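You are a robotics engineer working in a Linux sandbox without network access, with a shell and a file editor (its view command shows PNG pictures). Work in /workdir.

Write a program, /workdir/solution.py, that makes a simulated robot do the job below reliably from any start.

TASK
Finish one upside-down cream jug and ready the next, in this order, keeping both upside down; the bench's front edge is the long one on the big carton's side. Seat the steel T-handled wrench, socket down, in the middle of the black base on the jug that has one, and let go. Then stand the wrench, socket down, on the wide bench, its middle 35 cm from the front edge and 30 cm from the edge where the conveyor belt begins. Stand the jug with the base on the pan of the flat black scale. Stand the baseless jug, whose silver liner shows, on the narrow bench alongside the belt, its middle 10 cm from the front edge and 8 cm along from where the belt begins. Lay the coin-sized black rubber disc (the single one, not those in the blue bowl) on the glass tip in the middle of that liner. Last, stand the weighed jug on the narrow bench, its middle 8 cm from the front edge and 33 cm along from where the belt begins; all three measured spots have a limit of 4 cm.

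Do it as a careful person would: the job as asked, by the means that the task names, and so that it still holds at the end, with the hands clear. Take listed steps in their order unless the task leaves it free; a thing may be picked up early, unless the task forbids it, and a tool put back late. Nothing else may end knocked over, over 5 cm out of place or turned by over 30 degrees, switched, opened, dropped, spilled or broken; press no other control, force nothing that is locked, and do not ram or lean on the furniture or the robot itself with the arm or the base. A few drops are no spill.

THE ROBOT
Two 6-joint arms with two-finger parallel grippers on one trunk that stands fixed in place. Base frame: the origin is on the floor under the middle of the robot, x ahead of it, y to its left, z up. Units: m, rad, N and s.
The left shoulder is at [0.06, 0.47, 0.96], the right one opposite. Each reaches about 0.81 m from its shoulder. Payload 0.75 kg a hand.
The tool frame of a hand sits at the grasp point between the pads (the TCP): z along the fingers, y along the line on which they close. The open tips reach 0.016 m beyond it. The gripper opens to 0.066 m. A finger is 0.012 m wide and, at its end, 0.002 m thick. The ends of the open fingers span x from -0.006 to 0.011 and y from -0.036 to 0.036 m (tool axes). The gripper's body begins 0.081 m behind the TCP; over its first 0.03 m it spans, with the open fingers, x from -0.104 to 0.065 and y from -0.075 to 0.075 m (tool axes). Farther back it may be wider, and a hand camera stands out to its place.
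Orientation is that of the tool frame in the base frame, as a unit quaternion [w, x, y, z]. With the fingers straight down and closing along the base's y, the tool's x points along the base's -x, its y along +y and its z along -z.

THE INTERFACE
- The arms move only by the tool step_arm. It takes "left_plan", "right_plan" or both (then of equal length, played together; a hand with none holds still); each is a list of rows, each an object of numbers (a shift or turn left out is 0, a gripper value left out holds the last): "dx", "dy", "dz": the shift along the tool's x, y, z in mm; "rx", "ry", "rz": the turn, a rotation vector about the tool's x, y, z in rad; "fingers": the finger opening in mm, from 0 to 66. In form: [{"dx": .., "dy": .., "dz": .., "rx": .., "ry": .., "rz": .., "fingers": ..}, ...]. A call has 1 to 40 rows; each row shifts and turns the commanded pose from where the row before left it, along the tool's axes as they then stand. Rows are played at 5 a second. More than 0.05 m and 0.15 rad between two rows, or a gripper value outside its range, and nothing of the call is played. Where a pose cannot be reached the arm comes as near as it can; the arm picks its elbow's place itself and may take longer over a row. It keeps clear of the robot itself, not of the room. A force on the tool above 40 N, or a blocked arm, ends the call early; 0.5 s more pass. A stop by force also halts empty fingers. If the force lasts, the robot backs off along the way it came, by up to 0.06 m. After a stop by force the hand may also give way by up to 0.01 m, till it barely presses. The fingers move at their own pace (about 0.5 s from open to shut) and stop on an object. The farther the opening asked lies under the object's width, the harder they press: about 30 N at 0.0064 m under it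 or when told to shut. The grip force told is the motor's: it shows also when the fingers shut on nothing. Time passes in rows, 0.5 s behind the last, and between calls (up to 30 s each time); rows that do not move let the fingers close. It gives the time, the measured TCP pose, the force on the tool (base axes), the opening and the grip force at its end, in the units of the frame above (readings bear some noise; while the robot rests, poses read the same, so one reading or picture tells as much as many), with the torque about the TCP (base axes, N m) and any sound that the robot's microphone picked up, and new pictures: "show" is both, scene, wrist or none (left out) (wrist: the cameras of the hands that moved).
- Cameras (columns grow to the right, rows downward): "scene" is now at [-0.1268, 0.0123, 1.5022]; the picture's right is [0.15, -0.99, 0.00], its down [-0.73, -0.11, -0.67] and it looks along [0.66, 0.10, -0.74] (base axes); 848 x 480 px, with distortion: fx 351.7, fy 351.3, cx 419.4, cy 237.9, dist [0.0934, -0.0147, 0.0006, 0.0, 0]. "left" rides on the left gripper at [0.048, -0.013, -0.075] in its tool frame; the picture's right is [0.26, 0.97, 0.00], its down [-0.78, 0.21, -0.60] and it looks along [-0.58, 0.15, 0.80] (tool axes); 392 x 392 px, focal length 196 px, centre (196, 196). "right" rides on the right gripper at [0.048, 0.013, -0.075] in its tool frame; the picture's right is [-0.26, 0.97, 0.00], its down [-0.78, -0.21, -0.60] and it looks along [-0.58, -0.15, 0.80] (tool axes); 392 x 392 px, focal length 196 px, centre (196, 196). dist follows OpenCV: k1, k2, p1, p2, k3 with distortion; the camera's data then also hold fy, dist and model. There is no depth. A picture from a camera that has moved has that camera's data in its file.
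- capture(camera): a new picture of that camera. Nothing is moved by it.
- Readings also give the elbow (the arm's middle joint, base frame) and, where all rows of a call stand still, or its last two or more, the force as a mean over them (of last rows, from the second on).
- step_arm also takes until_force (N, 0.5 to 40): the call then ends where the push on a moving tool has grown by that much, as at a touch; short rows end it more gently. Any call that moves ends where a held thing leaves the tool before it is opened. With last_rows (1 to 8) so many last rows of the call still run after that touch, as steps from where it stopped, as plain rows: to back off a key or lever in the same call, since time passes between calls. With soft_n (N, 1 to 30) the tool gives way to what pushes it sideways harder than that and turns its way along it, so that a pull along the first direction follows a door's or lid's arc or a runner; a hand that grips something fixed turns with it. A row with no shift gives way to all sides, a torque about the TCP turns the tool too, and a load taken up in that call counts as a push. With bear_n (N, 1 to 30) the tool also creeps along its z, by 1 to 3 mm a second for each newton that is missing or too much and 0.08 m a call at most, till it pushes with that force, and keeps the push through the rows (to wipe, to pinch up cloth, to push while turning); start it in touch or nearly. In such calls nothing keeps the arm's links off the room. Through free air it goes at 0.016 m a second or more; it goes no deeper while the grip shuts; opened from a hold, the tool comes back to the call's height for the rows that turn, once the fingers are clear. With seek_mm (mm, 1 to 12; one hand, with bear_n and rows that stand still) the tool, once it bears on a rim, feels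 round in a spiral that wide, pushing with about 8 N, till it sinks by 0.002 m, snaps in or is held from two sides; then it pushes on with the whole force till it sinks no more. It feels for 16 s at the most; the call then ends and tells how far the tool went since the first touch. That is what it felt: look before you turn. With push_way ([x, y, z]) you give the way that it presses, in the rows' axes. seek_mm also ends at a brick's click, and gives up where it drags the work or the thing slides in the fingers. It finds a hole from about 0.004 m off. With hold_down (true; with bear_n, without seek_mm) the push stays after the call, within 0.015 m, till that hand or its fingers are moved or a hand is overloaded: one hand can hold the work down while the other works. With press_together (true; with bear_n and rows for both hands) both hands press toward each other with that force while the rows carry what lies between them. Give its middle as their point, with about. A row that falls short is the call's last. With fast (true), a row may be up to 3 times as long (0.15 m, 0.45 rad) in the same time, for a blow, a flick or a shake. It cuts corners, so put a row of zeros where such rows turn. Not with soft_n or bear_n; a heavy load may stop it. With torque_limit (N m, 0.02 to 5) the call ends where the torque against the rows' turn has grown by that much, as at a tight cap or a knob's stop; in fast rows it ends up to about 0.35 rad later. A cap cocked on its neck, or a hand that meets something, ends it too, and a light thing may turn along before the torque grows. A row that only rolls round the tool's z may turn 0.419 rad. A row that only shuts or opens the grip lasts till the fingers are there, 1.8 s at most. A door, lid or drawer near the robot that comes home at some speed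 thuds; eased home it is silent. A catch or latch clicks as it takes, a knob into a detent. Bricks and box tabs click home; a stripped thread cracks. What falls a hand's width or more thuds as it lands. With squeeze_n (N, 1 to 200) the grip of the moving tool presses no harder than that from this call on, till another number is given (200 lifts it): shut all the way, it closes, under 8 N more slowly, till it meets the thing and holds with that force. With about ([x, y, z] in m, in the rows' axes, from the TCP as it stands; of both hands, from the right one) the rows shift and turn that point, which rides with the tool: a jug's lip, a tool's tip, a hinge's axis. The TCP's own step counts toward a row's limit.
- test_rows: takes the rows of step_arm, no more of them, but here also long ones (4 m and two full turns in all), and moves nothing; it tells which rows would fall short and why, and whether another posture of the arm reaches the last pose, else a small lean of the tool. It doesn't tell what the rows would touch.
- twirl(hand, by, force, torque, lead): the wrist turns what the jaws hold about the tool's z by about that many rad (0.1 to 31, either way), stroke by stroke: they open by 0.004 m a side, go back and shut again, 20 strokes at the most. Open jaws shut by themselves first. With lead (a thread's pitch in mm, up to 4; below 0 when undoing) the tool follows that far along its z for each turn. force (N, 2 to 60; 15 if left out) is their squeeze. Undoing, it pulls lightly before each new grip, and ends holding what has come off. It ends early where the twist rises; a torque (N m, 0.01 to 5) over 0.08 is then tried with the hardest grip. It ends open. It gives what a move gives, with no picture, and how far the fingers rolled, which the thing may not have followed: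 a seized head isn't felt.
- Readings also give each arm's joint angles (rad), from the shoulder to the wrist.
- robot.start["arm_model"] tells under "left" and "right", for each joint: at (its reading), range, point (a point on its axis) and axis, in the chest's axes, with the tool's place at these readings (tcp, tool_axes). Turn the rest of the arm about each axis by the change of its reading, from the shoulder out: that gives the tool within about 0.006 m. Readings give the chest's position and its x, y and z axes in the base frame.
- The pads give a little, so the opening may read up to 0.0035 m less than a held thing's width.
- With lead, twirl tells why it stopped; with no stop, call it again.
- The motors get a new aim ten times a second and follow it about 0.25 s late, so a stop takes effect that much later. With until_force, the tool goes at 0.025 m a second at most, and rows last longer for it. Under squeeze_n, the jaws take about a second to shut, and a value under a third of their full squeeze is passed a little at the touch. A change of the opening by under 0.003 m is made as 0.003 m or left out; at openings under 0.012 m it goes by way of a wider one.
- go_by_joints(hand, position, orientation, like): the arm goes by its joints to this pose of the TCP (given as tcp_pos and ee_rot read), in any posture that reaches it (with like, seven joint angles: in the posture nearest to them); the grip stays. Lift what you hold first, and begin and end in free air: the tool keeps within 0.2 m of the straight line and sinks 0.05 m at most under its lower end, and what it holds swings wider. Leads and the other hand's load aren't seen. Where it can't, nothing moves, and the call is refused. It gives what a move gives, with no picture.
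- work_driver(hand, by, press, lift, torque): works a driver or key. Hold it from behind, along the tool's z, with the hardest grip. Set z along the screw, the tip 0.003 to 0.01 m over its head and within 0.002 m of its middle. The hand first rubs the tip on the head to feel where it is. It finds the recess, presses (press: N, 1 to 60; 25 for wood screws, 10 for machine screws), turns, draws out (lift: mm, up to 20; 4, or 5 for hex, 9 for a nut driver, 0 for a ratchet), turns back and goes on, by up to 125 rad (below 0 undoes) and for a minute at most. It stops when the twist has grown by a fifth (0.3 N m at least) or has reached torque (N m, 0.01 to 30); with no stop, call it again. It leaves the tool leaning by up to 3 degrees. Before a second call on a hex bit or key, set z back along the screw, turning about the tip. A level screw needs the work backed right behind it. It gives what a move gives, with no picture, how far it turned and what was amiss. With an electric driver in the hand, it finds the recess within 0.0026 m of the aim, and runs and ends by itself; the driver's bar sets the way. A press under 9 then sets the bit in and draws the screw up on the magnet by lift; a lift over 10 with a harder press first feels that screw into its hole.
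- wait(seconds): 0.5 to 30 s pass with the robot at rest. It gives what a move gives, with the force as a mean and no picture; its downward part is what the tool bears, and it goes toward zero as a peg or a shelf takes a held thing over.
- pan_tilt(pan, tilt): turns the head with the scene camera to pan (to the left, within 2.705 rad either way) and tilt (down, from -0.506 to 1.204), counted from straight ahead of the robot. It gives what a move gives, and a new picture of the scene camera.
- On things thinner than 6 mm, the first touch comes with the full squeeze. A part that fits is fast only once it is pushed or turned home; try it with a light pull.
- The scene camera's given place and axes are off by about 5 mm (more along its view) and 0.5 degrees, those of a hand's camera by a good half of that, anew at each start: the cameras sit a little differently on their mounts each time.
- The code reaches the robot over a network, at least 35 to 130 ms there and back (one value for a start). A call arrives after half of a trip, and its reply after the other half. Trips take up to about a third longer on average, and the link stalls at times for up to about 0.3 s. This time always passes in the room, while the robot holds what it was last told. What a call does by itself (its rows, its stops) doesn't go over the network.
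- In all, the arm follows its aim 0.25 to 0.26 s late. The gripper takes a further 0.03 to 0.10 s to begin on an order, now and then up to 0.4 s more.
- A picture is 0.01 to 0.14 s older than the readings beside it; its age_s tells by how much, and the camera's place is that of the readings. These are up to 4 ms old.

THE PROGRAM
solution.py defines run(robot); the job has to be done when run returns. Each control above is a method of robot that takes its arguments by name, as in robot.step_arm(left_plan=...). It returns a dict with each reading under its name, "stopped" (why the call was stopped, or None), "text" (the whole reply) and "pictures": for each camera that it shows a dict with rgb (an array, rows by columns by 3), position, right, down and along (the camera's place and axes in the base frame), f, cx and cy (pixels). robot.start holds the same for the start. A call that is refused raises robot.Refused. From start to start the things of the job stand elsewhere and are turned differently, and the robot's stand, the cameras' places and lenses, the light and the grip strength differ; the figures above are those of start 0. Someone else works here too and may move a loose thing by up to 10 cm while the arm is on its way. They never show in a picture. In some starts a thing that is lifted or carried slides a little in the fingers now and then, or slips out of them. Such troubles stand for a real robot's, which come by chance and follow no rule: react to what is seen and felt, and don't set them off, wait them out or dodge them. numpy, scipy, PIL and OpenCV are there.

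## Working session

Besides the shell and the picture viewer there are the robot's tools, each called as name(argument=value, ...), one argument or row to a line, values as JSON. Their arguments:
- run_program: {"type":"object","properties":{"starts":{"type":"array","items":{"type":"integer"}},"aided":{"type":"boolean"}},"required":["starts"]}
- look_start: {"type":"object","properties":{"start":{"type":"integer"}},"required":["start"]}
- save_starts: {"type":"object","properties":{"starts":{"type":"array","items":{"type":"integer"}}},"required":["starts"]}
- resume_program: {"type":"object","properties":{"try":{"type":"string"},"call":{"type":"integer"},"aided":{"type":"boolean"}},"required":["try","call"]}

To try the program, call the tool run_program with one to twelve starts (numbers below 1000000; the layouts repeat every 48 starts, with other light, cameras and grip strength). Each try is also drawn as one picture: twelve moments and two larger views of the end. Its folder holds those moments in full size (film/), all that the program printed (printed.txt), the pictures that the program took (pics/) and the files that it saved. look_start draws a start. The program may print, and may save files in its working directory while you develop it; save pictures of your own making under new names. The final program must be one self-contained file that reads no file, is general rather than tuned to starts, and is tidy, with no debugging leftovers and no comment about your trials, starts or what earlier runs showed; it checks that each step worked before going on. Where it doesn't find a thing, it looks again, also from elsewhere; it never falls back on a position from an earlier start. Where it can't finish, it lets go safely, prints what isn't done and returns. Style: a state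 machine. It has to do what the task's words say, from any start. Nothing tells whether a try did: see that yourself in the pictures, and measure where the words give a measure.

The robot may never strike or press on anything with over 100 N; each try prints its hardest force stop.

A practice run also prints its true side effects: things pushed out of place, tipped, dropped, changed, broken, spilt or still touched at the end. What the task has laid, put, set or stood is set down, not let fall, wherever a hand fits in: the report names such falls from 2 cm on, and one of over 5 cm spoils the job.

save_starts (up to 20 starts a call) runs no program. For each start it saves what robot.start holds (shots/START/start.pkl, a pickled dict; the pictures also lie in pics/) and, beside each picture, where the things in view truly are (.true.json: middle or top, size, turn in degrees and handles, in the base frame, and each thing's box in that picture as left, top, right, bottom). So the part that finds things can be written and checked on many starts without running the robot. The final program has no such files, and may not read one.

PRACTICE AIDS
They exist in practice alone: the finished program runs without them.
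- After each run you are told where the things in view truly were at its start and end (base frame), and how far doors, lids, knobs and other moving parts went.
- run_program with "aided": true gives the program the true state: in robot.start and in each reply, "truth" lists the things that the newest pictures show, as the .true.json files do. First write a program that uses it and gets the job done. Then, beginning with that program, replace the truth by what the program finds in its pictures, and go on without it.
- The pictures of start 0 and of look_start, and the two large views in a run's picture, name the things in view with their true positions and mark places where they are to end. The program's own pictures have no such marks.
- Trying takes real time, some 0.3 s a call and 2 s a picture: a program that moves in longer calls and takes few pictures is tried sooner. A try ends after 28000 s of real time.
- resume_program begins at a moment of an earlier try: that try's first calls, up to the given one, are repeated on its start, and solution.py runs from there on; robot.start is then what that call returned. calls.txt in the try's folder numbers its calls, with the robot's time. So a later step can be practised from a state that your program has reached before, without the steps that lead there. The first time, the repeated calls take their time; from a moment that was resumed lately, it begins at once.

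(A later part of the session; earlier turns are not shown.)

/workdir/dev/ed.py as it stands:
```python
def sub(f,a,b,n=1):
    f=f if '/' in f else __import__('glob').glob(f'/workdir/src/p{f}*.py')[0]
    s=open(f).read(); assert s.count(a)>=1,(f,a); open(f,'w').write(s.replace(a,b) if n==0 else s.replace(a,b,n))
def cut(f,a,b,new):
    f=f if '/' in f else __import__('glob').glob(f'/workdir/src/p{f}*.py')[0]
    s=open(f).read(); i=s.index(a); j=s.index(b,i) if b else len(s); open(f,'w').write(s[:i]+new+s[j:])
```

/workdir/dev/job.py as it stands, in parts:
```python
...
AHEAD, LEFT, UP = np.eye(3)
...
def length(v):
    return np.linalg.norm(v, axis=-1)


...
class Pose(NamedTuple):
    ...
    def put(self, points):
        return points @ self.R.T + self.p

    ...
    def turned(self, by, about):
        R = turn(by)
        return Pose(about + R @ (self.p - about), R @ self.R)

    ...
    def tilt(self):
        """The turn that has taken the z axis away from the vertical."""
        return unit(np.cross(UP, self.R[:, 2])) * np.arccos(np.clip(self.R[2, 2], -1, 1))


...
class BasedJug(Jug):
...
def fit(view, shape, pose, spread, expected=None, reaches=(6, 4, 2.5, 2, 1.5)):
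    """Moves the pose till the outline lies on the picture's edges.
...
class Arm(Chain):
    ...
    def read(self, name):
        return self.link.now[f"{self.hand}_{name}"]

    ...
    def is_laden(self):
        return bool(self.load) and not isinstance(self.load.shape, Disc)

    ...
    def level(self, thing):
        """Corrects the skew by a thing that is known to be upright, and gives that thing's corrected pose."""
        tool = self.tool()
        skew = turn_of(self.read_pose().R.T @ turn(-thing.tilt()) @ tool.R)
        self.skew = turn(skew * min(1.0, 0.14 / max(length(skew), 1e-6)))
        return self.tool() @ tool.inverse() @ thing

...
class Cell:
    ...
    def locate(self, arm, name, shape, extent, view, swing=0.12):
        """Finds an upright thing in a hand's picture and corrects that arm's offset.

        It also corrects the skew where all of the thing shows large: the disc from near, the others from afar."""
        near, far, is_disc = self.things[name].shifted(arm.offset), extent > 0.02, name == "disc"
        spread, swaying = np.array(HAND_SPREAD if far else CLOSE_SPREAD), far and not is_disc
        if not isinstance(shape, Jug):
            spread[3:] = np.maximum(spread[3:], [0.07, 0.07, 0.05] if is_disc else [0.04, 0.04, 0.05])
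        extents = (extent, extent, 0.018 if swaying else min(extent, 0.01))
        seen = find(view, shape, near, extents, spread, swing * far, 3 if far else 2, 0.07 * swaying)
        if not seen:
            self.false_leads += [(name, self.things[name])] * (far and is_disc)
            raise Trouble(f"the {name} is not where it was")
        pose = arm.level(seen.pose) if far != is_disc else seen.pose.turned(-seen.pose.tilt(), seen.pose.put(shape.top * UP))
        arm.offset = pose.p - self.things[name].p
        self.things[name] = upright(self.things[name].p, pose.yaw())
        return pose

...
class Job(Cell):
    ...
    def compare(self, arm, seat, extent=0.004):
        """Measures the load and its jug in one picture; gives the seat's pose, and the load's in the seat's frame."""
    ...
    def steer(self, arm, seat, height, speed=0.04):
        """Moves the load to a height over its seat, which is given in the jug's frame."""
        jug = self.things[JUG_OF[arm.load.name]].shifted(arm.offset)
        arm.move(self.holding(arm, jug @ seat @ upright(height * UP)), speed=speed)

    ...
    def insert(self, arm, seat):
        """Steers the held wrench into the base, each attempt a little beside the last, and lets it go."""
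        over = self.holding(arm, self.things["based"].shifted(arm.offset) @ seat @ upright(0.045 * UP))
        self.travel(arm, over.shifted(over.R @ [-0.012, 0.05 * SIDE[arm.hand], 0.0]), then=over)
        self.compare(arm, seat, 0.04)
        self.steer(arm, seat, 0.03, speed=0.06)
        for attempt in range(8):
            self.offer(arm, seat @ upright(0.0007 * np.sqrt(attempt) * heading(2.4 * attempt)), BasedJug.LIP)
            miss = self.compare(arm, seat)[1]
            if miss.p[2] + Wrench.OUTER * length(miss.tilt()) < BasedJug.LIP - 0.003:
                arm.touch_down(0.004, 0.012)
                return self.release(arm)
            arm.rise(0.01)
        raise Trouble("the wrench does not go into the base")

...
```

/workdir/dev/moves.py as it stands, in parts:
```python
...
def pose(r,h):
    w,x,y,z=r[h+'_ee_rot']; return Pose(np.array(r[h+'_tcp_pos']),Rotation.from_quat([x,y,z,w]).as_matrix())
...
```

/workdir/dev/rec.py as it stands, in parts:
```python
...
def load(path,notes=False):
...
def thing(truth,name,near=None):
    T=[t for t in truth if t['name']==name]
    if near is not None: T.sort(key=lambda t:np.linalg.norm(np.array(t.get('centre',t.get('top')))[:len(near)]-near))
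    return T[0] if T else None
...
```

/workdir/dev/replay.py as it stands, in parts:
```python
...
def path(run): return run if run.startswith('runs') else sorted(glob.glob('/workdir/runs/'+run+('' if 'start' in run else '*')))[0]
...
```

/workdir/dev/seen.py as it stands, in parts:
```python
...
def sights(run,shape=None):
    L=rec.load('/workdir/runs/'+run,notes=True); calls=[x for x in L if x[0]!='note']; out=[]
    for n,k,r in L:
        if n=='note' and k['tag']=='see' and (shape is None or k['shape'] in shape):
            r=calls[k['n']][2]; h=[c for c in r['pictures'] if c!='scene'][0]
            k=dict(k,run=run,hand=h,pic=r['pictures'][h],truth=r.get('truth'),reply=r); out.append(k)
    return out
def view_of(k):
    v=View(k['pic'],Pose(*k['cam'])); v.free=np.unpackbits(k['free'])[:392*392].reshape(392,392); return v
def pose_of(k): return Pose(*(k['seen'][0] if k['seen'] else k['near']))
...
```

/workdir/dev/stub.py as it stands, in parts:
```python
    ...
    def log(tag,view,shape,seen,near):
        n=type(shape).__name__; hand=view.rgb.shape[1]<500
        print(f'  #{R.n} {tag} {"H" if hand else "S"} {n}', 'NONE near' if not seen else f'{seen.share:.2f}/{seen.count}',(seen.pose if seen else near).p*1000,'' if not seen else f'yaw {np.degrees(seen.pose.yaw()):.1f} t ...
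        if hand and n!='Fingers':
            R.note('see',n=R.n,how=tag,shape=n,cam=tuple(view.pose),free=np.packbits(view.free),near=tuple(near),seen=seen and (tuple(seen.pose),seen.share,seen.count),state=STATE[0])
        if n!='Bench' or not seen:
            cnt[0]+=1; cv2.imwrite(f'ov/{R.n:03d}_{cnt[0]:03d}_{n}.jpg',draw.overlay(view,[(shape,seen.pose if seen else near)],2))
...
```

```bash
cd /workdir && cat dev/seen.py; cat /tmp/hw.py; sed -n '/^class Jug/,/^class BaselessJug/p' src/p1*.py
```

```text
import sys,glob; sys.path.insert(0,'/workdir/dev')
from job import *; import rec, draw; from mont import mont
np.set_printoptions(linewidth=200,suppress=True,precision=1)
def sights(run,shape=None):
    L=rec.load('/workdir/runs/'+run,notes=True); calls=[x for x in L if x[0]!='note']; out=[]
    for n,k,r in L:
        if n=='note' and k['tag']=='see' and (shape is None or k['shape'] in shape):
            r=calls[k['n']][2]; h=[c for c in r['pictures'] if c!='scene'][0]
            k=dict(k,run=run,hand=h,pic=r['pictures'][h],truth=r.get('truth'),reply=r); out.append(k)
    return out
def view_of(k):
    v=View(k['pic'],Pose(*k['cam'])); v.free=np.unpackbits(k['free'])[:392*392].reshape(392,392); return v
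def pose_of(k): return Pose(*(k['seen'][0] if k['seen'] else k['near']))
def crop(v,things,point,half,k=4,g=.7):
    im=draw.overlay(v,things,k,g); c=((v.project(point)+.5)*k).astype(int); h=half*k
    return np.pad(im,((h,h),(h,h),(0,0)))[max(c[1],0):max(c[1],0)+2*h,max(c[0],0):max(c[0],0)+2*h].copy()
import sys,time,glob,os; sys.path.insert(0,'/workdir/dev')
from seen import *
import job
def fh2(view,shape,tool,last,swing):
    spread=[0.004] * 3 + [0.06, 0.06, 0.015]; slide=.015
    unmoved, best = fit(view, shape, last, [1e-6] * 6, reaches=(1.5,)), fit(view, shape, last, spread)
    if best.share < 0.8:
        shifts = grid(np.linspace(-1, 1, 21), [-0.13, 0, 0.13], np.linspace(-0.4, 1, 12)) * slide @ tool.R.T
        level = unit(np.cross(tool.R[:, 1], UP))
        guesses = [last.turned(by * tool.R[:, 1] + roll * level, tool.p)
                   for by, roll in grid(np.linspace(-swing, swing, 2*int(swing/.06)+1), np.linspace(-0.12, 0.12, 5))]
        best = refit(view, shape, best, guesses, shifts, spread, (6, 4, 2.5, 2, 1.5))
    return unmoved.or_better(best)
for run in sys.argv[1:]:
  for k in sights(run,['Wrench']):
    if k['how']!='held' or k['hand']!='left': continue
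    v=view_of(k); r=k['reply']; h=k['hand']; q=r[h+'_ee_rot']; Rm=Rotation.from_quat(np.roll(q,-1)).as_matrix(); tool=Pose(np.array(r[h+'_tcp_pos']),Rm)
    d=rec.thing(k['truth'],'socket wrench'); last=Pose(*k['near']); out=[]
    for sw in (.3,1.2):
        t=time.time(); s=fh2(v,Wrench(),tool,last,sw); out.append(f"{s.share:.2f}/{s.count} yaw {np.degrees(wrap(s.pose.yaw()-np.radians(d['yaw']),np.pi)):.0f} tilt {np.degrees(length(s.pose.tilt())):.0f} d {(s.pose.put(.036*UP)-d['centre'])*1000} {time.time()-t:.1f}s")
    print(run,k['n'],'true t',d['tilt'],' | '.join(out))
class Jug(Shape):
    """Upside down, with its handle toward x and its spout opposite."""

    top = 0.242
    middle = 0.0125 * AHEAD    # halfway between the axis and the middle with the handle counted in
    RIM, BORE = 0.0762, 0.074
    HEIGHTS = np.array([0.02, 0.06, 0.11, 0.16, 0.20, 0.242])
    RADII = np.array([0.0485, 0.0603, 0.0713, 0.0756, 0.0773, 0.0777])
    HANDLE = np.array([[0.086, 0, 0.197], [0.100, 0, 0.190], [0.111, 0, 0.170], [0.118, 0, 0.140], [0.122, 0, 0.110],
                       [0.120, 0, 0.080], [0.113, 0, 0.051], [0.104, 0, 0.037], [0.082, 0, 0.035]])
    HANDLE_SIZE = np.array([0.0114, 0.0057])
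    SPOUT = np.array([[-0.050, 0, 0.028], [-0.060, 0, 0.015]])
    SPOUT_SIZE = 0.017

    def radius(self, z):
        return np.interp(z, self.HEIGHTS, self.RADII)

    def round_outline(self, eye):
        z = np.linspace(0.03, 0.232, 22)
        wall = np.interp(length(eye[:2]), [0.07, 0.12], [0.0, 0.0013])    # from the side, the wall shows past the rim
        rim = circle(self.RIM + wall + self.flare(eye), self.top, self.dense(60, eye), LIT_CREAM)
        return np.vstack([flanks(z, self.radius(z), eye, CREAM), rim[rim[:, 6:9] @ eye < self.RIM]])

    def handle(self, eye):
        path = np.vstack([np.linspace(a, b, 3, endpoint=False) for a, b in zip(self.HANDLE, self.HANDLE[1:])])
        return tube(path, *self.HANDLE_SIZE, eye, CREAM)

    def spout(self, eye):
        end = egg(self.SPOUT[1], self.SPOUT_SIZE, eye, 20, CREAM)
        return np.vstack([tube(np.linspace(*self.SPOUT, 5), self.SPOUT_SIZE, self.SPOUT_SIZE, eye, CREAM),
                          end[end[:, 6:9] @ unit(self.SPOUT[1] - self.SPOUT[0]) > 0.15]])

    def turning_outline(self, eye):
        """Handle and spout, less what runs along the body's outline; before the body they are cream on cream."""
        rows = np.vstack([self.handle(eye), self.spout(eye)])
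        sight = rows[:, None, :3] + unit(eye - rows[:, :3])[:, None] * np.linspace(-0.2, 0.25, 46)[:, None]
        passes = Jug.gap(self, sight).min(1)
        rows[passes < 0, 9:] = ANY
        return rows[np.abs(passes) > 0.006]

    def hulls(self, eye):
        return [part(eye)[:, :3] for part in (self.round_outline, self.handle, self.spout)]

    def gap(self, points):
        return cylinder_gap(points, self.radius(points[..., 2]) - 0.0005, 0.0, self.top)

    def room(self, points):
        return np.minimum(self.gap(points), length(points[..., None, :] - self.HANDLE).min(-1) - 0.015)

    def skin(self):
        rings = [circle(radius, z, 20, ANY)[:, :3] for radius, z in zip(self.RADII, self.HEIGHTS)]
        return np.vstack(rings + [self.HANDLE + 0.008 * AHEAD])

    def darkness(self, view, pose):
        """How much darker the top's middle is than the body."""
        eye = pose.local(view.pose.p)
        body = circle(0.0755, self.top, 40, ANY)[:, :3]
        if length(eye[:2]) > 0.2:
            body = 0.077 * heading(bearing(eye) + np.linspace(-0.8, 0.8, 15)) + 0.2 * UP
        return view.colour(pose.put(body))[0] - view.colour(pose.put(circle(0.052, self.top, 40, ANY)[:, :3]))[0]


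class BasedJug(Jug):
    SEAT, LIP = 0.244, 0.0095  # the height of the floor in the base's middle, and of the ring over it
    RING, RECESS, CROWN = 0.061, 0.0371, 0.2532
    LUG_HALF, LUG_TOP = 0.0019, 0.2522

    def round_outline(self, eye):
        return np.vstack([super().round_outline(eye), circle(self.RECESS, self.CROWN, self.dense(32, eye), ANY),
                          circle(self.BORE - self.flare(eye), self.top, self.dense(70, eye), DARK)])

    def turning_outline(self, eye):
        lugs = [segment(0.029 * out + side, 0.0352 * out + side, side - self.LUG_TOP * UP, 5, BRIGHT)
                for out in heading(np.arange(4) * np.pi / 2)
                for side in np.outer([1, -1], self.LUG_HALF * np.cross(UP, out)) + self.LUG_TOP * UP]
        return np.vstack([super().turning_outline(eye), *lugs[:8 * (length(eye - self.top * UP) < 0.3)]])

    def gap(self, points):
        return np.minimum(super().gap(points), cylinder_gap(points, self.RING, 0.2, self.CROWN - 0.001))

    def has_colour(self, view, pose):
        return self.darkness(view, pose) > 0.4


class BaselessJug(Jug):
```

```bash
cd /workdir && cat > /tmp/tilt.py <<'E'
import sys,time,glob,os; sys.path.insert(0,'/workdir/dev')
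from seen import *
for d in sorted(glob.glob('/workdir/runs/03[4-8]_*')):
  run=os.path.basename(d); S=sights(run,['Wrench','BasedJug'])
  held={k['n']:k for k in S if k['how']=='held' and k['state']=='seat_wrench'}
  rows=[]
  for k in S:
    if k['shape']!='BasedJug' or k['n'] not in held or not k['seen']: continue
    v=view_of(k); w=pose_of(held[k['n']]); j=pose_of(k)
    t=rec.thing(k['truth'],'socket wrench')
    if w.p[2]-j.p[2]-.244<.0095 or w.p[2]-j.p[2]-.244>.03: continue
    s=fit(v,BasedJug(),j,[.01,.01,.01,.08,.08,.03],reaches=(2.5,2,1.5,1.5))
    rel=np.degrees((w.tilt()-s.pose.tilt())[:2]); 
    rows.append(f"t{t['tilt']} now {np.degrees(length(w.tilt())):.1f} loose {length(rel):.1f} {np.degrees(s.pose.tilt()[:2])}")
  print(run[-7:],' | '.join(rows[:2]+rows[2:][-1:]))
E
./py /tmp/tilt.py
```

```text
_start1 t2 now 0.3 loose 2.8 [-0.7 -2.6] | t2 now 0.1 loose 2.6 [-0.6 -2.6] | t2 now 0.7 loose 2.4 [-0.1 -2.8]
start10 t1 now 0.1 loose 1.0 [-0.9 -0.7] | t1 now 0.6 loose 1.5 [-1.  -0.6]
start12 t2 now 0.2 loose 2.3 [-2.1 -1.2] | t2 now 0.3 loose 2.6 [-1.9 -1.2] | t3 now 0.6 loose 2.7 [-2.  -1.3]
_start6 t1 now 0.2 loose 1.4 [-1.  -0.8] | t2 now 0.8 loose 1.9 [-1.2 -0.8] | t1 now 0.4 loose 1.5 [-1.2 -0.6]
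start13 t2 now 0.1 loose 1.9 [-1.  -1.5] | t2 now 0.9 loose 1.8 [-1.  -1.4]
start18 t3 now 0.1 loose 1.6 [-1.3 -0.6] | t2 now 1.0 loose 2.2 [-2.7  0.6] | t3 now 0.1 loose 2.6 [-2.5  0.9]
start26 t1 now 0.3 loose 1.6 [-1.1 -0.9] | t1 now 0.4 loose 1.6 [-1.1 -0.9] | t1 now 0.6 loose 1.7 [-1.2 -1.1]
_start3 t2 now 0.3 loose 2.4 [-2.  -0.9]
_start7 t1 now 0.3 loose 1.2 [-1.  -0.4]
_start9 t1 now 0.6 loose 1.1 [-1.2 -0.3] | t1 now 0.2 loose 1.0 [-1.2 -0.3]
start11 t2 now 0.0 loose 1.9 [-1.5 -1.2]
start14 t2 now 0.2 loose 1.9 [-1.9 -0.4] | t2 now 0.3 loose 2.3 [-2.  -0.3] | t2 now 0.4 loose 2.3 [-1.9 -0.4]
start16 t1 now 0.9 loose 1.0 [-1.1  1.5]
start17 t2 now 0.9 loose 1.9 [-1.5 -0.8]
start19 t1 now 0.1 loose 1.1 [-1.  -0.4] | t1 now 0.5 loose 1.4 [-1.2 -0.4] | t1 now 0.3 loose 1.2 [-1.3 -0.5]
_start8 t1 now 0.5 loose 1.5 [-0.8 -0.9] | t1 now 0.7 loose 1.6 [-0.8 -0.9]
start19 
start20 t3 now 2.0 loose 2.7 [-1.7 -1.4] | t2 now 1.4 loose 1.4 [-1.7 -1.5] | t0 now 0.6 loose 1.5 [ 0.7 -1.5]
start21 t2 now 0.4 loose 2.5 [-0.9 -1.9] | t2 now 0.1 loose 2.3 [-1.  -1.9] | t2 now 0.2 loose 2.4 [-0.9 -2.1]
start22 t0 now 0.2 loose 0.6 [-0.1 -0.7] | t0 now 0.2 loose 0.7 [-0.1 -0.7]
start23 t2 now 0.4 loose 2.0 [-0.9 -1.4] | t2 now 0.6 loose 2.3 [-0.9 -1.6]
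start24 t1 now 0.4 loose 1.2 [-1.3  0.3] | t2 now 0.7 loose 1.8 [-1.2 -0.2]
start25 t2 now 0.3 loose 0.6 [ 0.5 -0.4] | t2 now 0.9 loose 2.5 [-1.4 -1.5] | t2 now 1.1 loose 2.6 [-1.5 -1.5]
start27 t1 now 0.1 loose 1.3 [-1.1 -0.6] | t1 now 0.1 loose 1.3 [-1.2 -0.4]
start28 t1 now 0.2 loose 1.3 [-0.5 -1.1] | t1 now 0.5 loose 1.4 [-0.6 -1.1]
start29 t2 now 0.4 loose 2.1 [-0.8 -1.6] | t2 now 0.3 loose 2.0 [-0.8 -1.5] | t2 now 0.2 loose 2.0 [-0.7 -1.7]
```

```bash
cd /workdir && F() { grep -v ' S \|check_load\|held H\|by_joints' runs/$1/out.txt | cut -c1-160 | awk '/ lay_disc/{f=1} /stand_weighed/{f=0} f'; }; F 038_start21; echo; F 038_start28 | tail -n +8
```

```text
#170 lay_disc t=345.4 socket w [657. 370. 756.] y-150 t0 z0.72; based va [ 553. -142.  859.] y82 t0 z0.738; baseless [411. -34. 841.] y6 t0 z0.72; rubber t [ 38
  #170-170 is_seated False true [  -6.1 -173.4 -223. ] t0 dyaw 39.0 cpu 0.0
  #171-171 choose right z [0.42, 0.11, -0.9] p [ 389.2 -213.1  737.9] q [ 45.4  32.1 118.1 -51.   20.4  77.8] dyaw 45 q [53.4 23.8 78.8 -3.5 54.9 -4.5] cpu 0.1
  #173 find H Disc 1.00/43 [ 395.3 -207.7  722. ] yaw 0.1 tilt [ 0.1 -3.1] d [4.5 4.  6.4]
  #175 find H Disc 1.00/75 [ 393.1 -208.9  720.1] yaw 0.1 tilt [ 0.2 -4.4] d [-2.2 -1.2 -1.9]
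  #177 find H Disc 0.99/83 [ 390.4 -207.3  721. ] yaw 0.1 tilt [ 0.6 -1.3] d [2.9 1.9 2.4]
  #182 find H Disc 0.96/93 [ 391.3 -208.   722.4] yaw 0.1 tilt [ 0.4 -0.2] d [ 2.  -0.3  1.9]
  #187 find H Disc 0.96/92 [ 391.3 -208.5  721.9] yaw 0.1 tilt [0. 0.] d [ 0.1 -0.4 -0.5]
  #176-187 straddle_disc [-2.9  2.5  0.1] cpu 0.2
  #171-188 take w 23.1 off [2.4 4.6 1.9] skew [-5.8  2.2  0.4] held-nominal [-2.6 -0.5  0.1] cpu 0.4
  #191 STOP stretch 0.349 the right arm was stopped: stopped in row 12 (right hand): the held thing left the tool; the commanded pose is now the measured one
Trouble while laying the disc on the glass tip: the right arm was stopped: stopped in row 12 (right hand): the held thing left the tool; the commanded pose is n
#191 let_go t=377.5 
#194 lay_disc t=382.8 socket w [657. 370. 756.] y-150 t0 z0.72; based va [ 553. -142.  859.] y82 t0 z0.738; baseless [411. -34. 841.] y6 t0 z0.72; rubber t [ 33
  #194-194 is_seated False true [ -53.1 -186.4 -223. ] t0 dyaw 39.0 cpu 0.0
  #196-196 choose right z [0.3, -0.0, -0.96] p [ 344.3 -225.4  737.6] q [ 50.5  30.1 121.7 -44.4  27.3  91.2] dyaw 61 q [53.7 26.  74.7 -4.3 59.5 -4.3] cpu 0.2
  #198 find H Disc 1.00/43 [ 343.5 -224.1  719.7] yaw -0.5 tilt [-0.   0.5] d [-0.3 -3.3 -2.2]
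  #200 find H Disc 1.00/75 [ 344.7 -224.2  718.8] yaw -0.5 tilt [ 0.4 -0.7] d [ 1.2 -0.2 -0.9]
  #202 find H Disc 1.00/84 [ 343.9 -224.9  719. ] yaw -0.5 tilt [ 0.3 -0.1] d [ 0.2 -0.2  0.4]
  #207 find H Disc 1.00/92 [ 343.7 -226.   720.9] yaw -0.5 tilt [0.1 0.6] d [-0.2 -0.8  1.9]
  #212 find H Disc 1.00/92 [ 343.7 -225.9  720.8] yaw -0.5 tilt [-0.2 -0. ] d [-0.1  0.1 -0.1]
  #217 find H Disc 0.98/90 [ 343.7 -226.1  721.1] yaw -0.5 tilt [0.2 0.3] d [-0.  -0.3  0.3]
  #222 find H Disc 1.00/92 [ 344.  -226.   720.9] yaw -0.5 tilt [0.1 0.2] d [ 0.2  0.2 -0.1]
  #201-222 straddle_disc [-1.4  1.3 -1.1] cpu 0.4
  #196-223 take w 23.8 off [ 2.6 -0.8  0.9] skew [-5.   2.   0.1] held-nominal [-1.  -0.1 -0.2] cpu 0.6
  #227 find H BaselessJug 0.83/90 [372.7 -74.3 706.8] yaw -1.6 tilt [-4.4  2. ] d [-14.6 -16.8 -15. ]
  #226-227 compare est [-20.9 -68.2 174.1] [  0.3 -12.9   6.7] true [-29.1 -70.4 173. ] t14 dyaw 15.0 cpu 0.2
  #229 find H BaselessJug 0.91/154 [394.  -40.4 716.5] yaw -1.6 tilt [ 0.5 -0.3] d [5.7 0.2 5.5]
  #228-229 compare est [-5.  -1.5 37.5] [-0.1  0.1  0.1] true [-6.1 -2.4 38. ] t2 dyaw 9.0 cpu 0.2
  #232 find H BaselessJug 0.77/89 [393.1 -40.9 716.5] yaw -1.6 tilt [ 0.4 -0.2] d [-0.6 -0.2 -0. ]
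  #231-232 compare est [-0.  -1.  12.9] [-0.1  0.3 -0.3] true [-1.1 -1.4 13. ] t2 dyaw 8.0 cpu 0.5
  #232-236 inch [ 0.  1. -0.] lead [-1.5 17.3  3.7 -1.3 -1.3  4. ] cpu 0.0
  #237 find H BaselessJug 0.79/90 [392.6 -41.  716.4] yaw -1.6 tilt [ 0.3 -0. ] d [ 0.3  0.4 -0.1]
  #236-237 compare est [-0.7 -0.6 11.5] [-0.1  0.4 -0.1] true [-1.1 -1.4 12. ] t2 dyaw 8.0 cpu 0.6
  #237-246 inch [ 0.7  0.6 -9.5] lead [-1.7 27.4  0.9  2.6  7.9 -6. ] cpu 0.0
#250 lay_disc t=461.6 socket w [657. 370. 756.] y-150 t0 z0.72; based va [ 553. -142.  859.] y82 t0 z0.738; baseless [411. -34. 841.] y6 t0 z0.72; rubber t [387
  #251 find H BaselessJug 0.88/164 [393.3 -40.2 716.3] yaw -1.6 tilt [ 0.4 -0.3] d [-0.5 -0.  -0. ]
  #251 rest H Disc 0.92/69 [393.2 -41.8 939.8] yaw 52.8 tilt [ 1.1 -0.1] d [1.2 0.3 0.4]
  #250-251 is_seated True true [ 0.9 -0.4  1. ] t0 dyaw 10.0 cpu 0.1

  #182-188 straddle_disc [-1.2 -0.  -0.1] cpu 0.1
  #177-189 take w 24.1 off [-6.7  6.4 -2.8] skew [-1.8 -0.8  0.7] held-nominal [ 0.1 -1.1  0.6] cpu 0.3
  #193 find H BaselessJug 0.82/100 [414.3  28.2 720.6] yaw -145.4 tilt [ 0.1 -1.8] d [7.1 1.6 3.3]
  #192-193 compare est [-34.8 -85.1 143.8] [7.  1.2 6.3] true [-39.2 -86.1 145. ] t7 dyaw -20.0 cpu 0.2
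  #195 find H BaselessJug 0.80/151 [405.7  31.3 719.2] yaw -145.4 tilt [ 0.7 -0.4] d [1.8 0.7 0.1]
  #194-195 compare est [-1.6  0.9 41.3] [-0.   0.  -0.1] true [-3.2 -0.1 42. ] t1 dyaw -26.0 cpu 0.2
  #198 find H BaselessJug 0.72/110 [404.9  31.7 719. ] yaw -145.4 tilt [ 1.  -0.2] d [ 0.  -0.8 -0.3]
  #197-198 compare est [ 0.5  0.3 14.5] [-0.1 -0.1 -0.1] true [-1.2 -1.1 15. ] t1 dyaw -26.0 cpu 0.1
  #198-206 inch [ -0.5  -0.3 -12.5] lead [-2.  19.2 10.5  4.5 -0.6 -7.2] cpu 0.0
#210 lay_disc t=404.8 socket w [653. 390. 756.] y-159 t0 z0.72; based va [ 554. -102.  859.] y76 t0 z0.738; baseless [387.   8. 841.] y-140 t0 z0.72; rubber t [
  #211 find H BaselessJug 0.77/141 [405.   32.4 719.4] yaw -145.4 tilt [ 0.9 -0.1] d [0.4 1.  0.5]
  #211 rest H Disc 0.83/60 [404.5  28.3 948.1] yaw -34.7 tilt [22.1  3.1] d [ 0.3 -0.9  5.5]
  #210-211 is_seated False true [-0.2 -2.1  5. ] t22 dyaw -24.0 cpu 0.3
  #211-211 choose left z [0.29, 0.04, -0.96] p [408.9  22.1 958.6] q [ 57.6  38.4  53.6 -16.2  78.8  72.9] dyaw 0 q [ 57.6  38.4  53.6 -16.2  78.8  72.9] cpu 0.
  #214 find H BaselessJug 0.84/117 [376.7  25.4 717.6] yaw -145.4 tilt [1.1 3. ] d [-11.6  -4.   -6.3]
  #216 find H BaselessJug 0.89/173 [397.5  14.2 718.8] yaw -145.4 tilt [-1.   0.4] d [ 4.  -0.  -1.8]
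  #218 find H BaselessJug 0.84/163 [396.9  14.6 719.3] yaw -145.4 tilt [-1.1  0.6] d [0.3 0.9 0.4]
  #223 find H BaselessJug 0.70/75 [396.2  18.4 719.6] yaw -145.4 tilt [-0.6  1.1] d [1.4 1.5 0.3]
  #228 find H BaselessJug 0.69/78 [396.2  18.  719.5] yaw -145.4 tilt [-0.6  1. ] d [-0.4 -0.2 -0. ]
  #233 find H BaselessJug 0.72/79 [395.6  17.4 719.3] yaw -145.4 tilt [-0.8  1.3] d [ 0.7  0.3 -0.2]
  #238 find H BaselessJug 0.68/78 [396.4  17.4 719.9] yaw -145.4 tilt [-0.7  1. ] d [-0.5 -0.5  0.6]
  #217-238 straddle_disc [-2.  -0.2 -5.1] cpu 0.6
#243 lay_disc t=455.2 socket w [653. 390. 756.] y-159 t0 z0.72; based va [ 554. -102.  859.] y76 t0 z0.738; baseless [387.   8. 841.] y-140 t0 z0.72; rubber t [
  #244 find H BaselessJug 0.93/159 [396.7  14.  719.4] yaw -145.4 tilt [-0.9  0.4] d [-2.  -2.3 -0.5]
  #244 rest H Disc 0.85/63 [399.6  17.2 947.8] yaw -81.1 tilt [21.8 -0.6] d [ 1.  -1.6  5.3]
  #243-244 is_seated False true [-0.2 -2.1  5. ] t22 dyaw -24.0 cpu 0.3
  #244-244 choose left z [0.43, -0.01, -0.9] p [406.5  21.7 958.9] q [ 59.2  34.4  61.8 -21.1  71.   68. ] dyaw 0 q [ 59.2  34.4  61.8 -21.1  71.   68. ] cpu 0.
  #246 find H BaselessJug 0.79/120 [396.2  14.4 717.2] yaw -145.4 tilt [-0.9 -0.1] d [-3.  -0.  -2.2]
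  #248 find H BaselessJug 0.73/143 [396.4  20.4 716.9] yaw -145.4 tilt [-0.   0.5] d [3.1 1.  0.3]
  #250 find H BaselessJug 0.75/148 [393.9  21.4 717.8] yaw -145.4 tilt [0.1 1.1] d [-0.1  0.2  0.8]
  #255 find H BaselessJug 0.58/63 [395.9  22.3 718.5] yaw -145.4 tilt [-0.2  1.1] d [2.1 2.2 0.7]
  #260 find H BaselessJug 0.60/65 [396.1  22.2 718.8] yaw -145.4 tilt [-0.2  1.2] d [0.6 0.2 0.4]
  #249-260 straddle_disc [-1.4 -1.5  0.2] cpu 0.3
#265 lay_disc t=486.7 socket w [653. 390. 756.] y-159 t0 z0.72; based va [ 554. -102.  859.] y76 t0 z0.738; baseless [387.   8. 841.] y-140 t0 z0.72; rubber t [
  #266 find H BaselessJug 0.79/139 [395.3  20.2 717.9] yaw -145.4 tilt [-0.2  0.7] d [-2.7 -2.2 -0.9]
  #266 rest H Disc 1.00/73 [399.1  21.1 941. ] yaw -91.5 tilt [ 0.  -0.4] d [0.7 0.1 0.1]
  #265-266 is_seated True true [-0.2 -0.1  1. ] t0 dyaw -24.0 cpu 0.1
```

```bash
cd /workdir && PYTHONPATH=dev python3 - <<'E'
from ed import *
sub('5','''        It also corrects the skew where all of the thing shows large: the disc from near, the others from afar."""
''','''        It also corrects the skew where all of the thing shows large: the disc from near, the others from afar,
        and a jug from just above it."""
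''')
sub('5','''        extents = (extent, extent, 0.018 if swaying else min(extent, 0.01))
''','''        elif arm.is_laden():
            spread[3:5] = np.maximum(spread[3:5], 0.02)
        extents = (extent, extent, 0.018 if swaying else min(extent, 0.01))
''')
sub('5','''        pose = arm.level(seen.pose) if far != is_disc else seen.pose.turned(-seen.pose.tilt(), seen.pose.put(shape.top * UP))
''','''        if far != is_disc or arm.is_laden():
            pose = arm.level(seen.pose)
        else:
            pose = seen.pose.turned(-seen.pose.tilt(), seen.pose.put(shape.top * UP))
''')
sub('6','''        self.steer(arm, seat, 0.03, speed=0.06)
        for attempt in range(8):
''','''        self.steer(arm, seat, 0.03, speed=0.06)
        self.compare(arm, seat, 0.012)
        for attempt in range(5):
''')
E
./build.sh; cat build.sh; cat src/p0*.py; awk 'length>120{print FILENAME": "FNR": "length}' src/*.py
```

```text
#!/bin/bash
cd /workdir && cat src/p*.py > dev/job.py
"""Finishes one upside-down jug and readies the next, as a state machine.

The head camera finds the bench and the things. A hand's own camera then measures each thing
against the fingers before it is taken, and every step is checked before the next one begins.
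"""
from contextlib import suppress
from copy import copy
from itertools import combinations, cycle, groupby, product
from typing import NamedTuple

import cv2
import numpy as np
from scipy.spatial.transform import Rotation

# ---------------------------------------------------------------- geometry

AHEAD, LEFT, UP = np.eye(3)


class Trouble(Exception):
    """A step did not work; the state machine looks again and retries."""


class Refusal(Trouble):
    """The robot did not take a call, and nothing has moved."""


class Overload(Trouble):
    """A move was stopped by force."""


def unit(v):
    return v / np.maximum(np.linalg.norm(v, axis=-1, keepdims=True), 1e-12)


def length(v):
    return np.linalg.norm(v, axis=-1)


def wrap(angle, period=2 * np.pi):
    return (angle + period / 2) % period - period / 2


def turn(vector):
    return cv2.Rodrigues(np.asarray(vector, float))[0]


def turn_of(R):
    return Rotation.from_matrix(R).as_rotvec()


def heading(angle):
    return np.stack([np.cos(angle), np.sin(angle), np.zeros_like(angle, float)], -1)


def bearing(v):
    return np.arctan2(v[1], v[0])


def grid(*axes):
    return np.stack(np.meshgrid(*axes, indexing="ij"), -1).reshape(-1, len(axes))


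class Pose(NamedTuple):
    p: np.ndarray
    R: np.ndarray

    def __matmul__(self, other):
        return Pose(self.p + self.R @ other.p, self.R @ other.R)

    def inverse(self):
        return Pose(-self.R.T @ self.p, self.R.T)

    def put(self, points):
        return points @ self.R.T + self.p

    def local(self, points):
        return (points - self.p) @ self.R

    def shifted(self, by):
        return Pose(self.p + by, self.R)

    def turned(self, by, about):
        R = turn(by)
        return Pose(about + R @ (self.p - about), R @ self.R)

    def yaw(self):
        return bearing(self.R[:, 0])

    def tilt(self):
        """The turn that has taken the z axis away from the vertical."""
        return unit(np.cross(UP, self.R[:, 2])) * np.arccos(np.clip(self.R[2, 2], -1, 1))


def upright(p, yaw=0.0):
    return Pose(np.array(p, float), turn(yaw * UP))


def fingers_down(p, yaw, lean):
    """Fingers down, leaning forward toward the heading yaw and closing across it; the camera is behind."""
    return Pose(np.array(p, float), turn(yaw * UP) @ turn((np.pi - lean) * LEFT))
src/p1_shapes.py: 60: 123
src/p1_shapes.py: 294: 123
src/p1_shapes.py: 326: 127
src/p2_vision.py: 156: 126
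src/p3_arm.py: 49: 121
src/p3_arm.py: 63: 124
src/p5_cell.py: 10: 122
src/p5_cell.py: 296: 130
src/p5_cell.py: 390: 122
src/p6_job.py: 106: 123
src/p6_job.py: 224: 121
```

```bash
cd /workdir && cat > /tmp/slips.py <<'E'
import sys,glob,os; sys.path.insert(0,'/workdir/dev')
import rec, numpy as np, pickle
for d in sorted(glob.glob('/workdir/runs/0[2-9]*')):
    if not os.path.exists(d+'/out.txt') or 'left the tool' not in open(d+'/out.txt').read(): continue
    f=open(d+'/log.pkl','rb'); n=-1; prev=None
    while True:
        try: nm,k,r=pickle.load(f)
        except EOFError: break
        if nm=='note': continue
        n+=1
        if r.get('stopped') and 'left the tool' in r['stopped']:
            h='left' if 'left_plan' in k else 'right'
            print(d[-12:],n,r['stopped'][:18],len(k[h+'_plan']),'from',prev[h+'_tcp_pos'],'to',r[h+'_tcp_pos'],'w',prev[h+'_gripper_width'])
        prev=r
E
./py /tmp/slips.py; cat src/p1*.py | sed -n '1,175p'
```

```text
/028_start12 207 stopped in row 4 ( 6 from [0.4287, -0.2502, 0.7373] to [0.4268, -0.2492, 0.7565] w 0.0234
s/028_start2 244 stopped in row 3 ( 3 from [0.4365, -0.0334, 0.9599] to [0.4368, -0.0329, 0.9722] w 0.0218
s/028_start2 245 stopped in row 3 ( 5 from [0.4368, -0.0329, 0.9722] to [0.4358, -0.0332, 0.9995] w 0.011
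s/028_start2 268 stopped in row 4 ( 6 from [0.4218, -0.0231, 0.9678] to [0.422, -0.0237, 0.9887] w 0.0236
s/028_start2 425 stopped in row 1 ( 1 from [0.4379, -0.0285, 0.9626] to [0.4363, -0.0277, 0.9598] w 0.022
s/028_start2 732 stopped in row 4 ( 9 from [0.4495, -0.0213, 0.9586] to [0.4499, -0.0214, 0.9807] w 0.0206
s/028_start2 955 stopped in row 1 ( 1 from [0.4367, -0.0243, 0.9628] to [0.4376, -0.0247, 0.9609] w 0.024
/036_start14 140 stopped in row 6 ( 6 from [0.5329, -0.1608, 1.0076] to [0.5344, -0.1612, 1.01] w 0.0434
/036_start19 270 stopped in row 14  15 from [0.4064, -0.1138, 1.1124] to [0.4363, -0.0305, 1.01] w 0.0227
/037_start19 58 stopped in row 12  34 from [0.5425, -0.1448, 1.0228] to [0.5357, -0.1518, 1.0247] w 0.023
/038_start21 191 stopped in row 12  32 from [0.3941, -0.2071, 0.7711] to [0.3808, -0.221, 0.9081] w 0.0231


# ---------------------------------------------------------------- the things' shapes
# An outline is a table of rows: point, tangent, outward direction, and how the logarithms of red,
# green and blue change on the way out.

CREAM, BRIGHT, DARK, ANY = (-1.2, 0.0, 0.9), (-0.6, -0.4, 0.0), (0.3, 0.7, 0.0), (0.0, 0.0, 0.0)
ON_GREEN, LIT_CREAM = (-0.6, 1.0, 0.0), (-1.1, 0.0, 0.3)
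NO_OUTLINE = np.zeros((0, 12))


def rows_of(points, tangents, outward, contrast):
    return np.hstack([np.broadcast_to(part, (len(points), np.shape(part)[-1]))
                      for part in (points, tangents, outward, contrast)])


def circle(radius, z, count, contrast):
    out = heading(np.linspace(0, 2 * np.pi, count, endpoint=False))
    return rows_of(radius * out + z * UP, np.cross(UP, out), out, contrast)


def segment(a, b, outward, count, contrast):
    return rows_of(np.linspace(a, b, count), unit(np.subtract(b, a)), outward, contrast)


def rectangle(middle, half_x, half_y, rounding, count, contrast):
    sides = [(s * AHEAD, half_x, LEFT * (half_y - rounding)) for s in (1, -1)]
    sides += [(s * LEFT, half_y, AHEAD * (half_x - rounding)) for s in (1, -1)]
    return np.vstack([segment(middle + out * half - span, middle + out * half + span, out, count, contrast)
                      for out, half, span in sides])


def flanks(z, radius, eye, contrast):
    """The two side lines of an upright body of revolution, as seen from the eye."""
    slope = np.gradient(radius, z)
    cosine = (radius + slope * (eye[2] - z)) / length(eye[:2])
    keep = np.tile(np.abs(cosine) < 0.97, 2)
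    half = np.arccos(np.clip(cosine, -1, 1))
    out = heading(bearing(eye) + np.r_[half, -half])
    points = np.tile(radius, 2)[:, None] * out + np.tile(z, 2)[:, None] * UP
    normal = out - np.tile(slope, 2)[:, None] * UP
    return rows_of(points, unit(np.cross(normal, eye - points)), normal, contrast)[keep]


def tube(path, half_width, half_depth, eye, contrast):
    """The two side lines of a bar whose path lies in the x-z plane; its width lies along y."""
    along = unit(np.gradient(path, axis=0))
    across, out = np.cross(along, LEFT), unit(np.cross(along, eye - path))
    wide, deep = half_width * out[:, 1:2], half_depth * (out * across).sum(1, keepdims=True)
    reach = (half_width * wide * LEFT + half_depth * deep * across) / np.hypot(wide, deep)
    return np.vstack([rows_of(path + s * reach, along, s * out, contrast) for s in (1, -1)])


def egg(middle, half_axes, eye, count, contrast):
    """The outline of an ellipsoid."""
    sight = (eye - middle) / half_axes
    first, angles = unit(np.cross(sight, [0.6, 0.8, 0.0])), np.linspace(0, 2 * np.pi, count, endpoint=False)[:, None]
    out = np.cos(angles) * first + np.sin(angles) * np.cross(unit(sight), first)
    points = sight / (sight @ sight) + out * np.sqrt(max(1 - 1 / (sight @ sight), 0))
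    return rows_of(middle + points * half_axes, unit(np.cross(sight, out) * half_axes), unit(points / half_axes), contrast)


def cylinder_gap(points, radius, low, high):
    side, end = length(points[..., :2]) - radius, np.maximum(points[..., 2] - high, low - points[..., 2])
    return np.where((side > 0) & (end > 0), np.hypot(side, end), np.maximum(side, end))


class Shape:
    """A thing in its own frame: the origin is under its axis, on what it stands on."""

    top = 0.0                  # height of the part that is seen best
    symmetry = 2 * np.pi       # the turn after which it looks the same
    middle = np.zeros(3)       # the point that is put on a measured spot
    least_share = 0.45         # of its outline in view that must lie on edges of the picture
    least_count = 35           # of such points
    held_share = 0.58          # the same share, when it is seen in the fingers
    swings = np.linspace(-0.3, 0.3, 11)    # by which it may turn between the pads
    slide = 0.015              # by which it may shift there

    def flare(self, eye):
        """By how much a thin bright rim seems wider on each side."""
        return 0.002 * min(length(eye - self.top * UP), 0.4)

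    def dense(self, count, eye):
        """The number of points on a line: more of them from close by, where only a part is in view."""
        return int(count * np.clip(0.3 / length(eye - self.top * UP), 1, 2.5))

    def round_outline(self, eye):
        return NO_OUTLINE

    def turning_outline(self, eye):
        return NO_OUTLINE

    def hulls(self, eye):
        """Sets of points whose hulls together cover it."""
        return [self.round_outline(eye)[:, :3], self.turning_outline(eye)[:, :3]]

    def gap(self, points):
        """Distance to the surface, below zero inside."""
        return np.ones(points.shape[:-1])

    def room(self, points):
        """The same, for keeping clear of it."""
        return self.gap(points)

    def has_colour(self, view, pose):
        return True

    def gripped(self, width, across):
        """Its shape between fingers that close along across."""
        return self

    def in_seat(self):
        """Its shape as it looks on its jug."""
        return self

    def leans(self):
        """Poses in its seat's frame, upright or leaning, near which it may lie if it has just missed its seat."""
        return [Pose(np.zeros(3), turn(lean * heading(toward)))
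                for lean, toward in [(0.0, 0.0), *grid(self.leanings, np.arange(12) * np.pi / 6)]]

    def strays(self):
        """The same if it has come down farther off."""
        return [pose.shifted(by) for pose in self.leans() for by in grid(*[[-0.014, 0.014]] * 2, [0.004])]

    def rested(self, pose, eye):
        """A pose in its seat's frame, slid along the line of sight onto what it lies on."""
        return pose

    def outline(self, eye, round_part=True, turning_part=True):
        """The rows that the thing does not hide itself."""
        rows = np.vstack([self.round_outline(eye) if round_part else NO_OUTLINE,
                          self.turning_outline(eye) if turning_part else NO_OUTLINE])
        steps = np.minimum(length(eye - rows[:, :3]), 0.25)[:, None] * np.linspace(0.1, 1, 36) ** 2
        sight = rows[:, None, :3] + unit(eye - rows[:, :3])[:, None] * steps[..., None]
        return rows[self.gap(sight).min(1, initial=1) > -0.0006]


class Jug(Shape):
    """Upside down, with its handle toward x and its spout opposite."""

    top = 0.242
    middle = 0.0125 * AHEAD    # halfway between the axis and the middle with the handle counted in
    RIM, BORE = 0.0762, 0.074
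    HEIGHTS = np.array([0.02, 0.06, 0.11, 0.16, 0.20, 0.242])
    RADII = np.array([0.0485, 0.0603, 0.0713, 0.0756, 0.0773, 0.0777])
    HANDLE = np.array([[0.086, 0, 0.197], [0.100, 0, 0.190], [0.111, 0, 0.170], [0.118, 0, 0.140], [0.122, 0, 0.110],
                       [0.120, 0, 0.080], [0.113, 0, 0.051], [0.104, 0, 0.037], [0.082, 0, 0.035]])
    HANDLE_SIZE = np.array([0.0114, 0.0057])
    SPOUT = np.array([[-0.050, 0, 0.028], [-0.060, 0, 0.015]])
    SPOUT_SIZE = 0.017

    def radius(self, z):
        return np.interp(z, self.HEIGHTS, self.RADII)

    def round_outline(self, eye):
        z = np.linspace(0.03, 0.232, 22)
        wall = np.interp(length(eye[:2]), [0.07, 0.12], [0.0, 0.0013])    # from the side, the wall shows past the rim
        rim = circle(self.RIM + wall + self.flare(eye), self.top, self.dense(60, eye), LIT_CREAM)
        return np.vstack([flanks(z, self.radius(z), eye, CREAM), rim[rim[:, 6:9] @ eye < self.RIM]])

    def handle(self, eye):
        path = np.vstack([np.linspace(a, b, 3, endpoint=False) for a, b in zip(self.HANDLE, self.HANDLE[1:])])
        return tube(path, *self.HANDLE_SIZE, eye, CREAM)

    def spout(self, eye):
        end = egg(self.SPOUT[1], self.SPOUT_SIZE, eye, 20, CREAM)
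        return np.vstack([tube(np.linspace(*self.SPOUT, 5), self.SPOUT_SIZE, self.SPOUT_SIZE, eye, CREAM),
                          end[end[:, 6:9] @ unit(self.SPOUT[1] - self.SPOUT[0]) > 0.15]])

    def turning_outline(self, eye):
        """Handle and spout, less what runs along the body's outline; before the body they are cream on cream."""
        rows = np.vstack([self.handle(eye), self.spout(eye)])
        sight = rows[:, None, :3] + unit(eye - rows[:, :3])[:, None] * np.linspace(-0.2, 0.25, 46)[:, None]
        passes = Jug.gap(self, sight).min(1)
```

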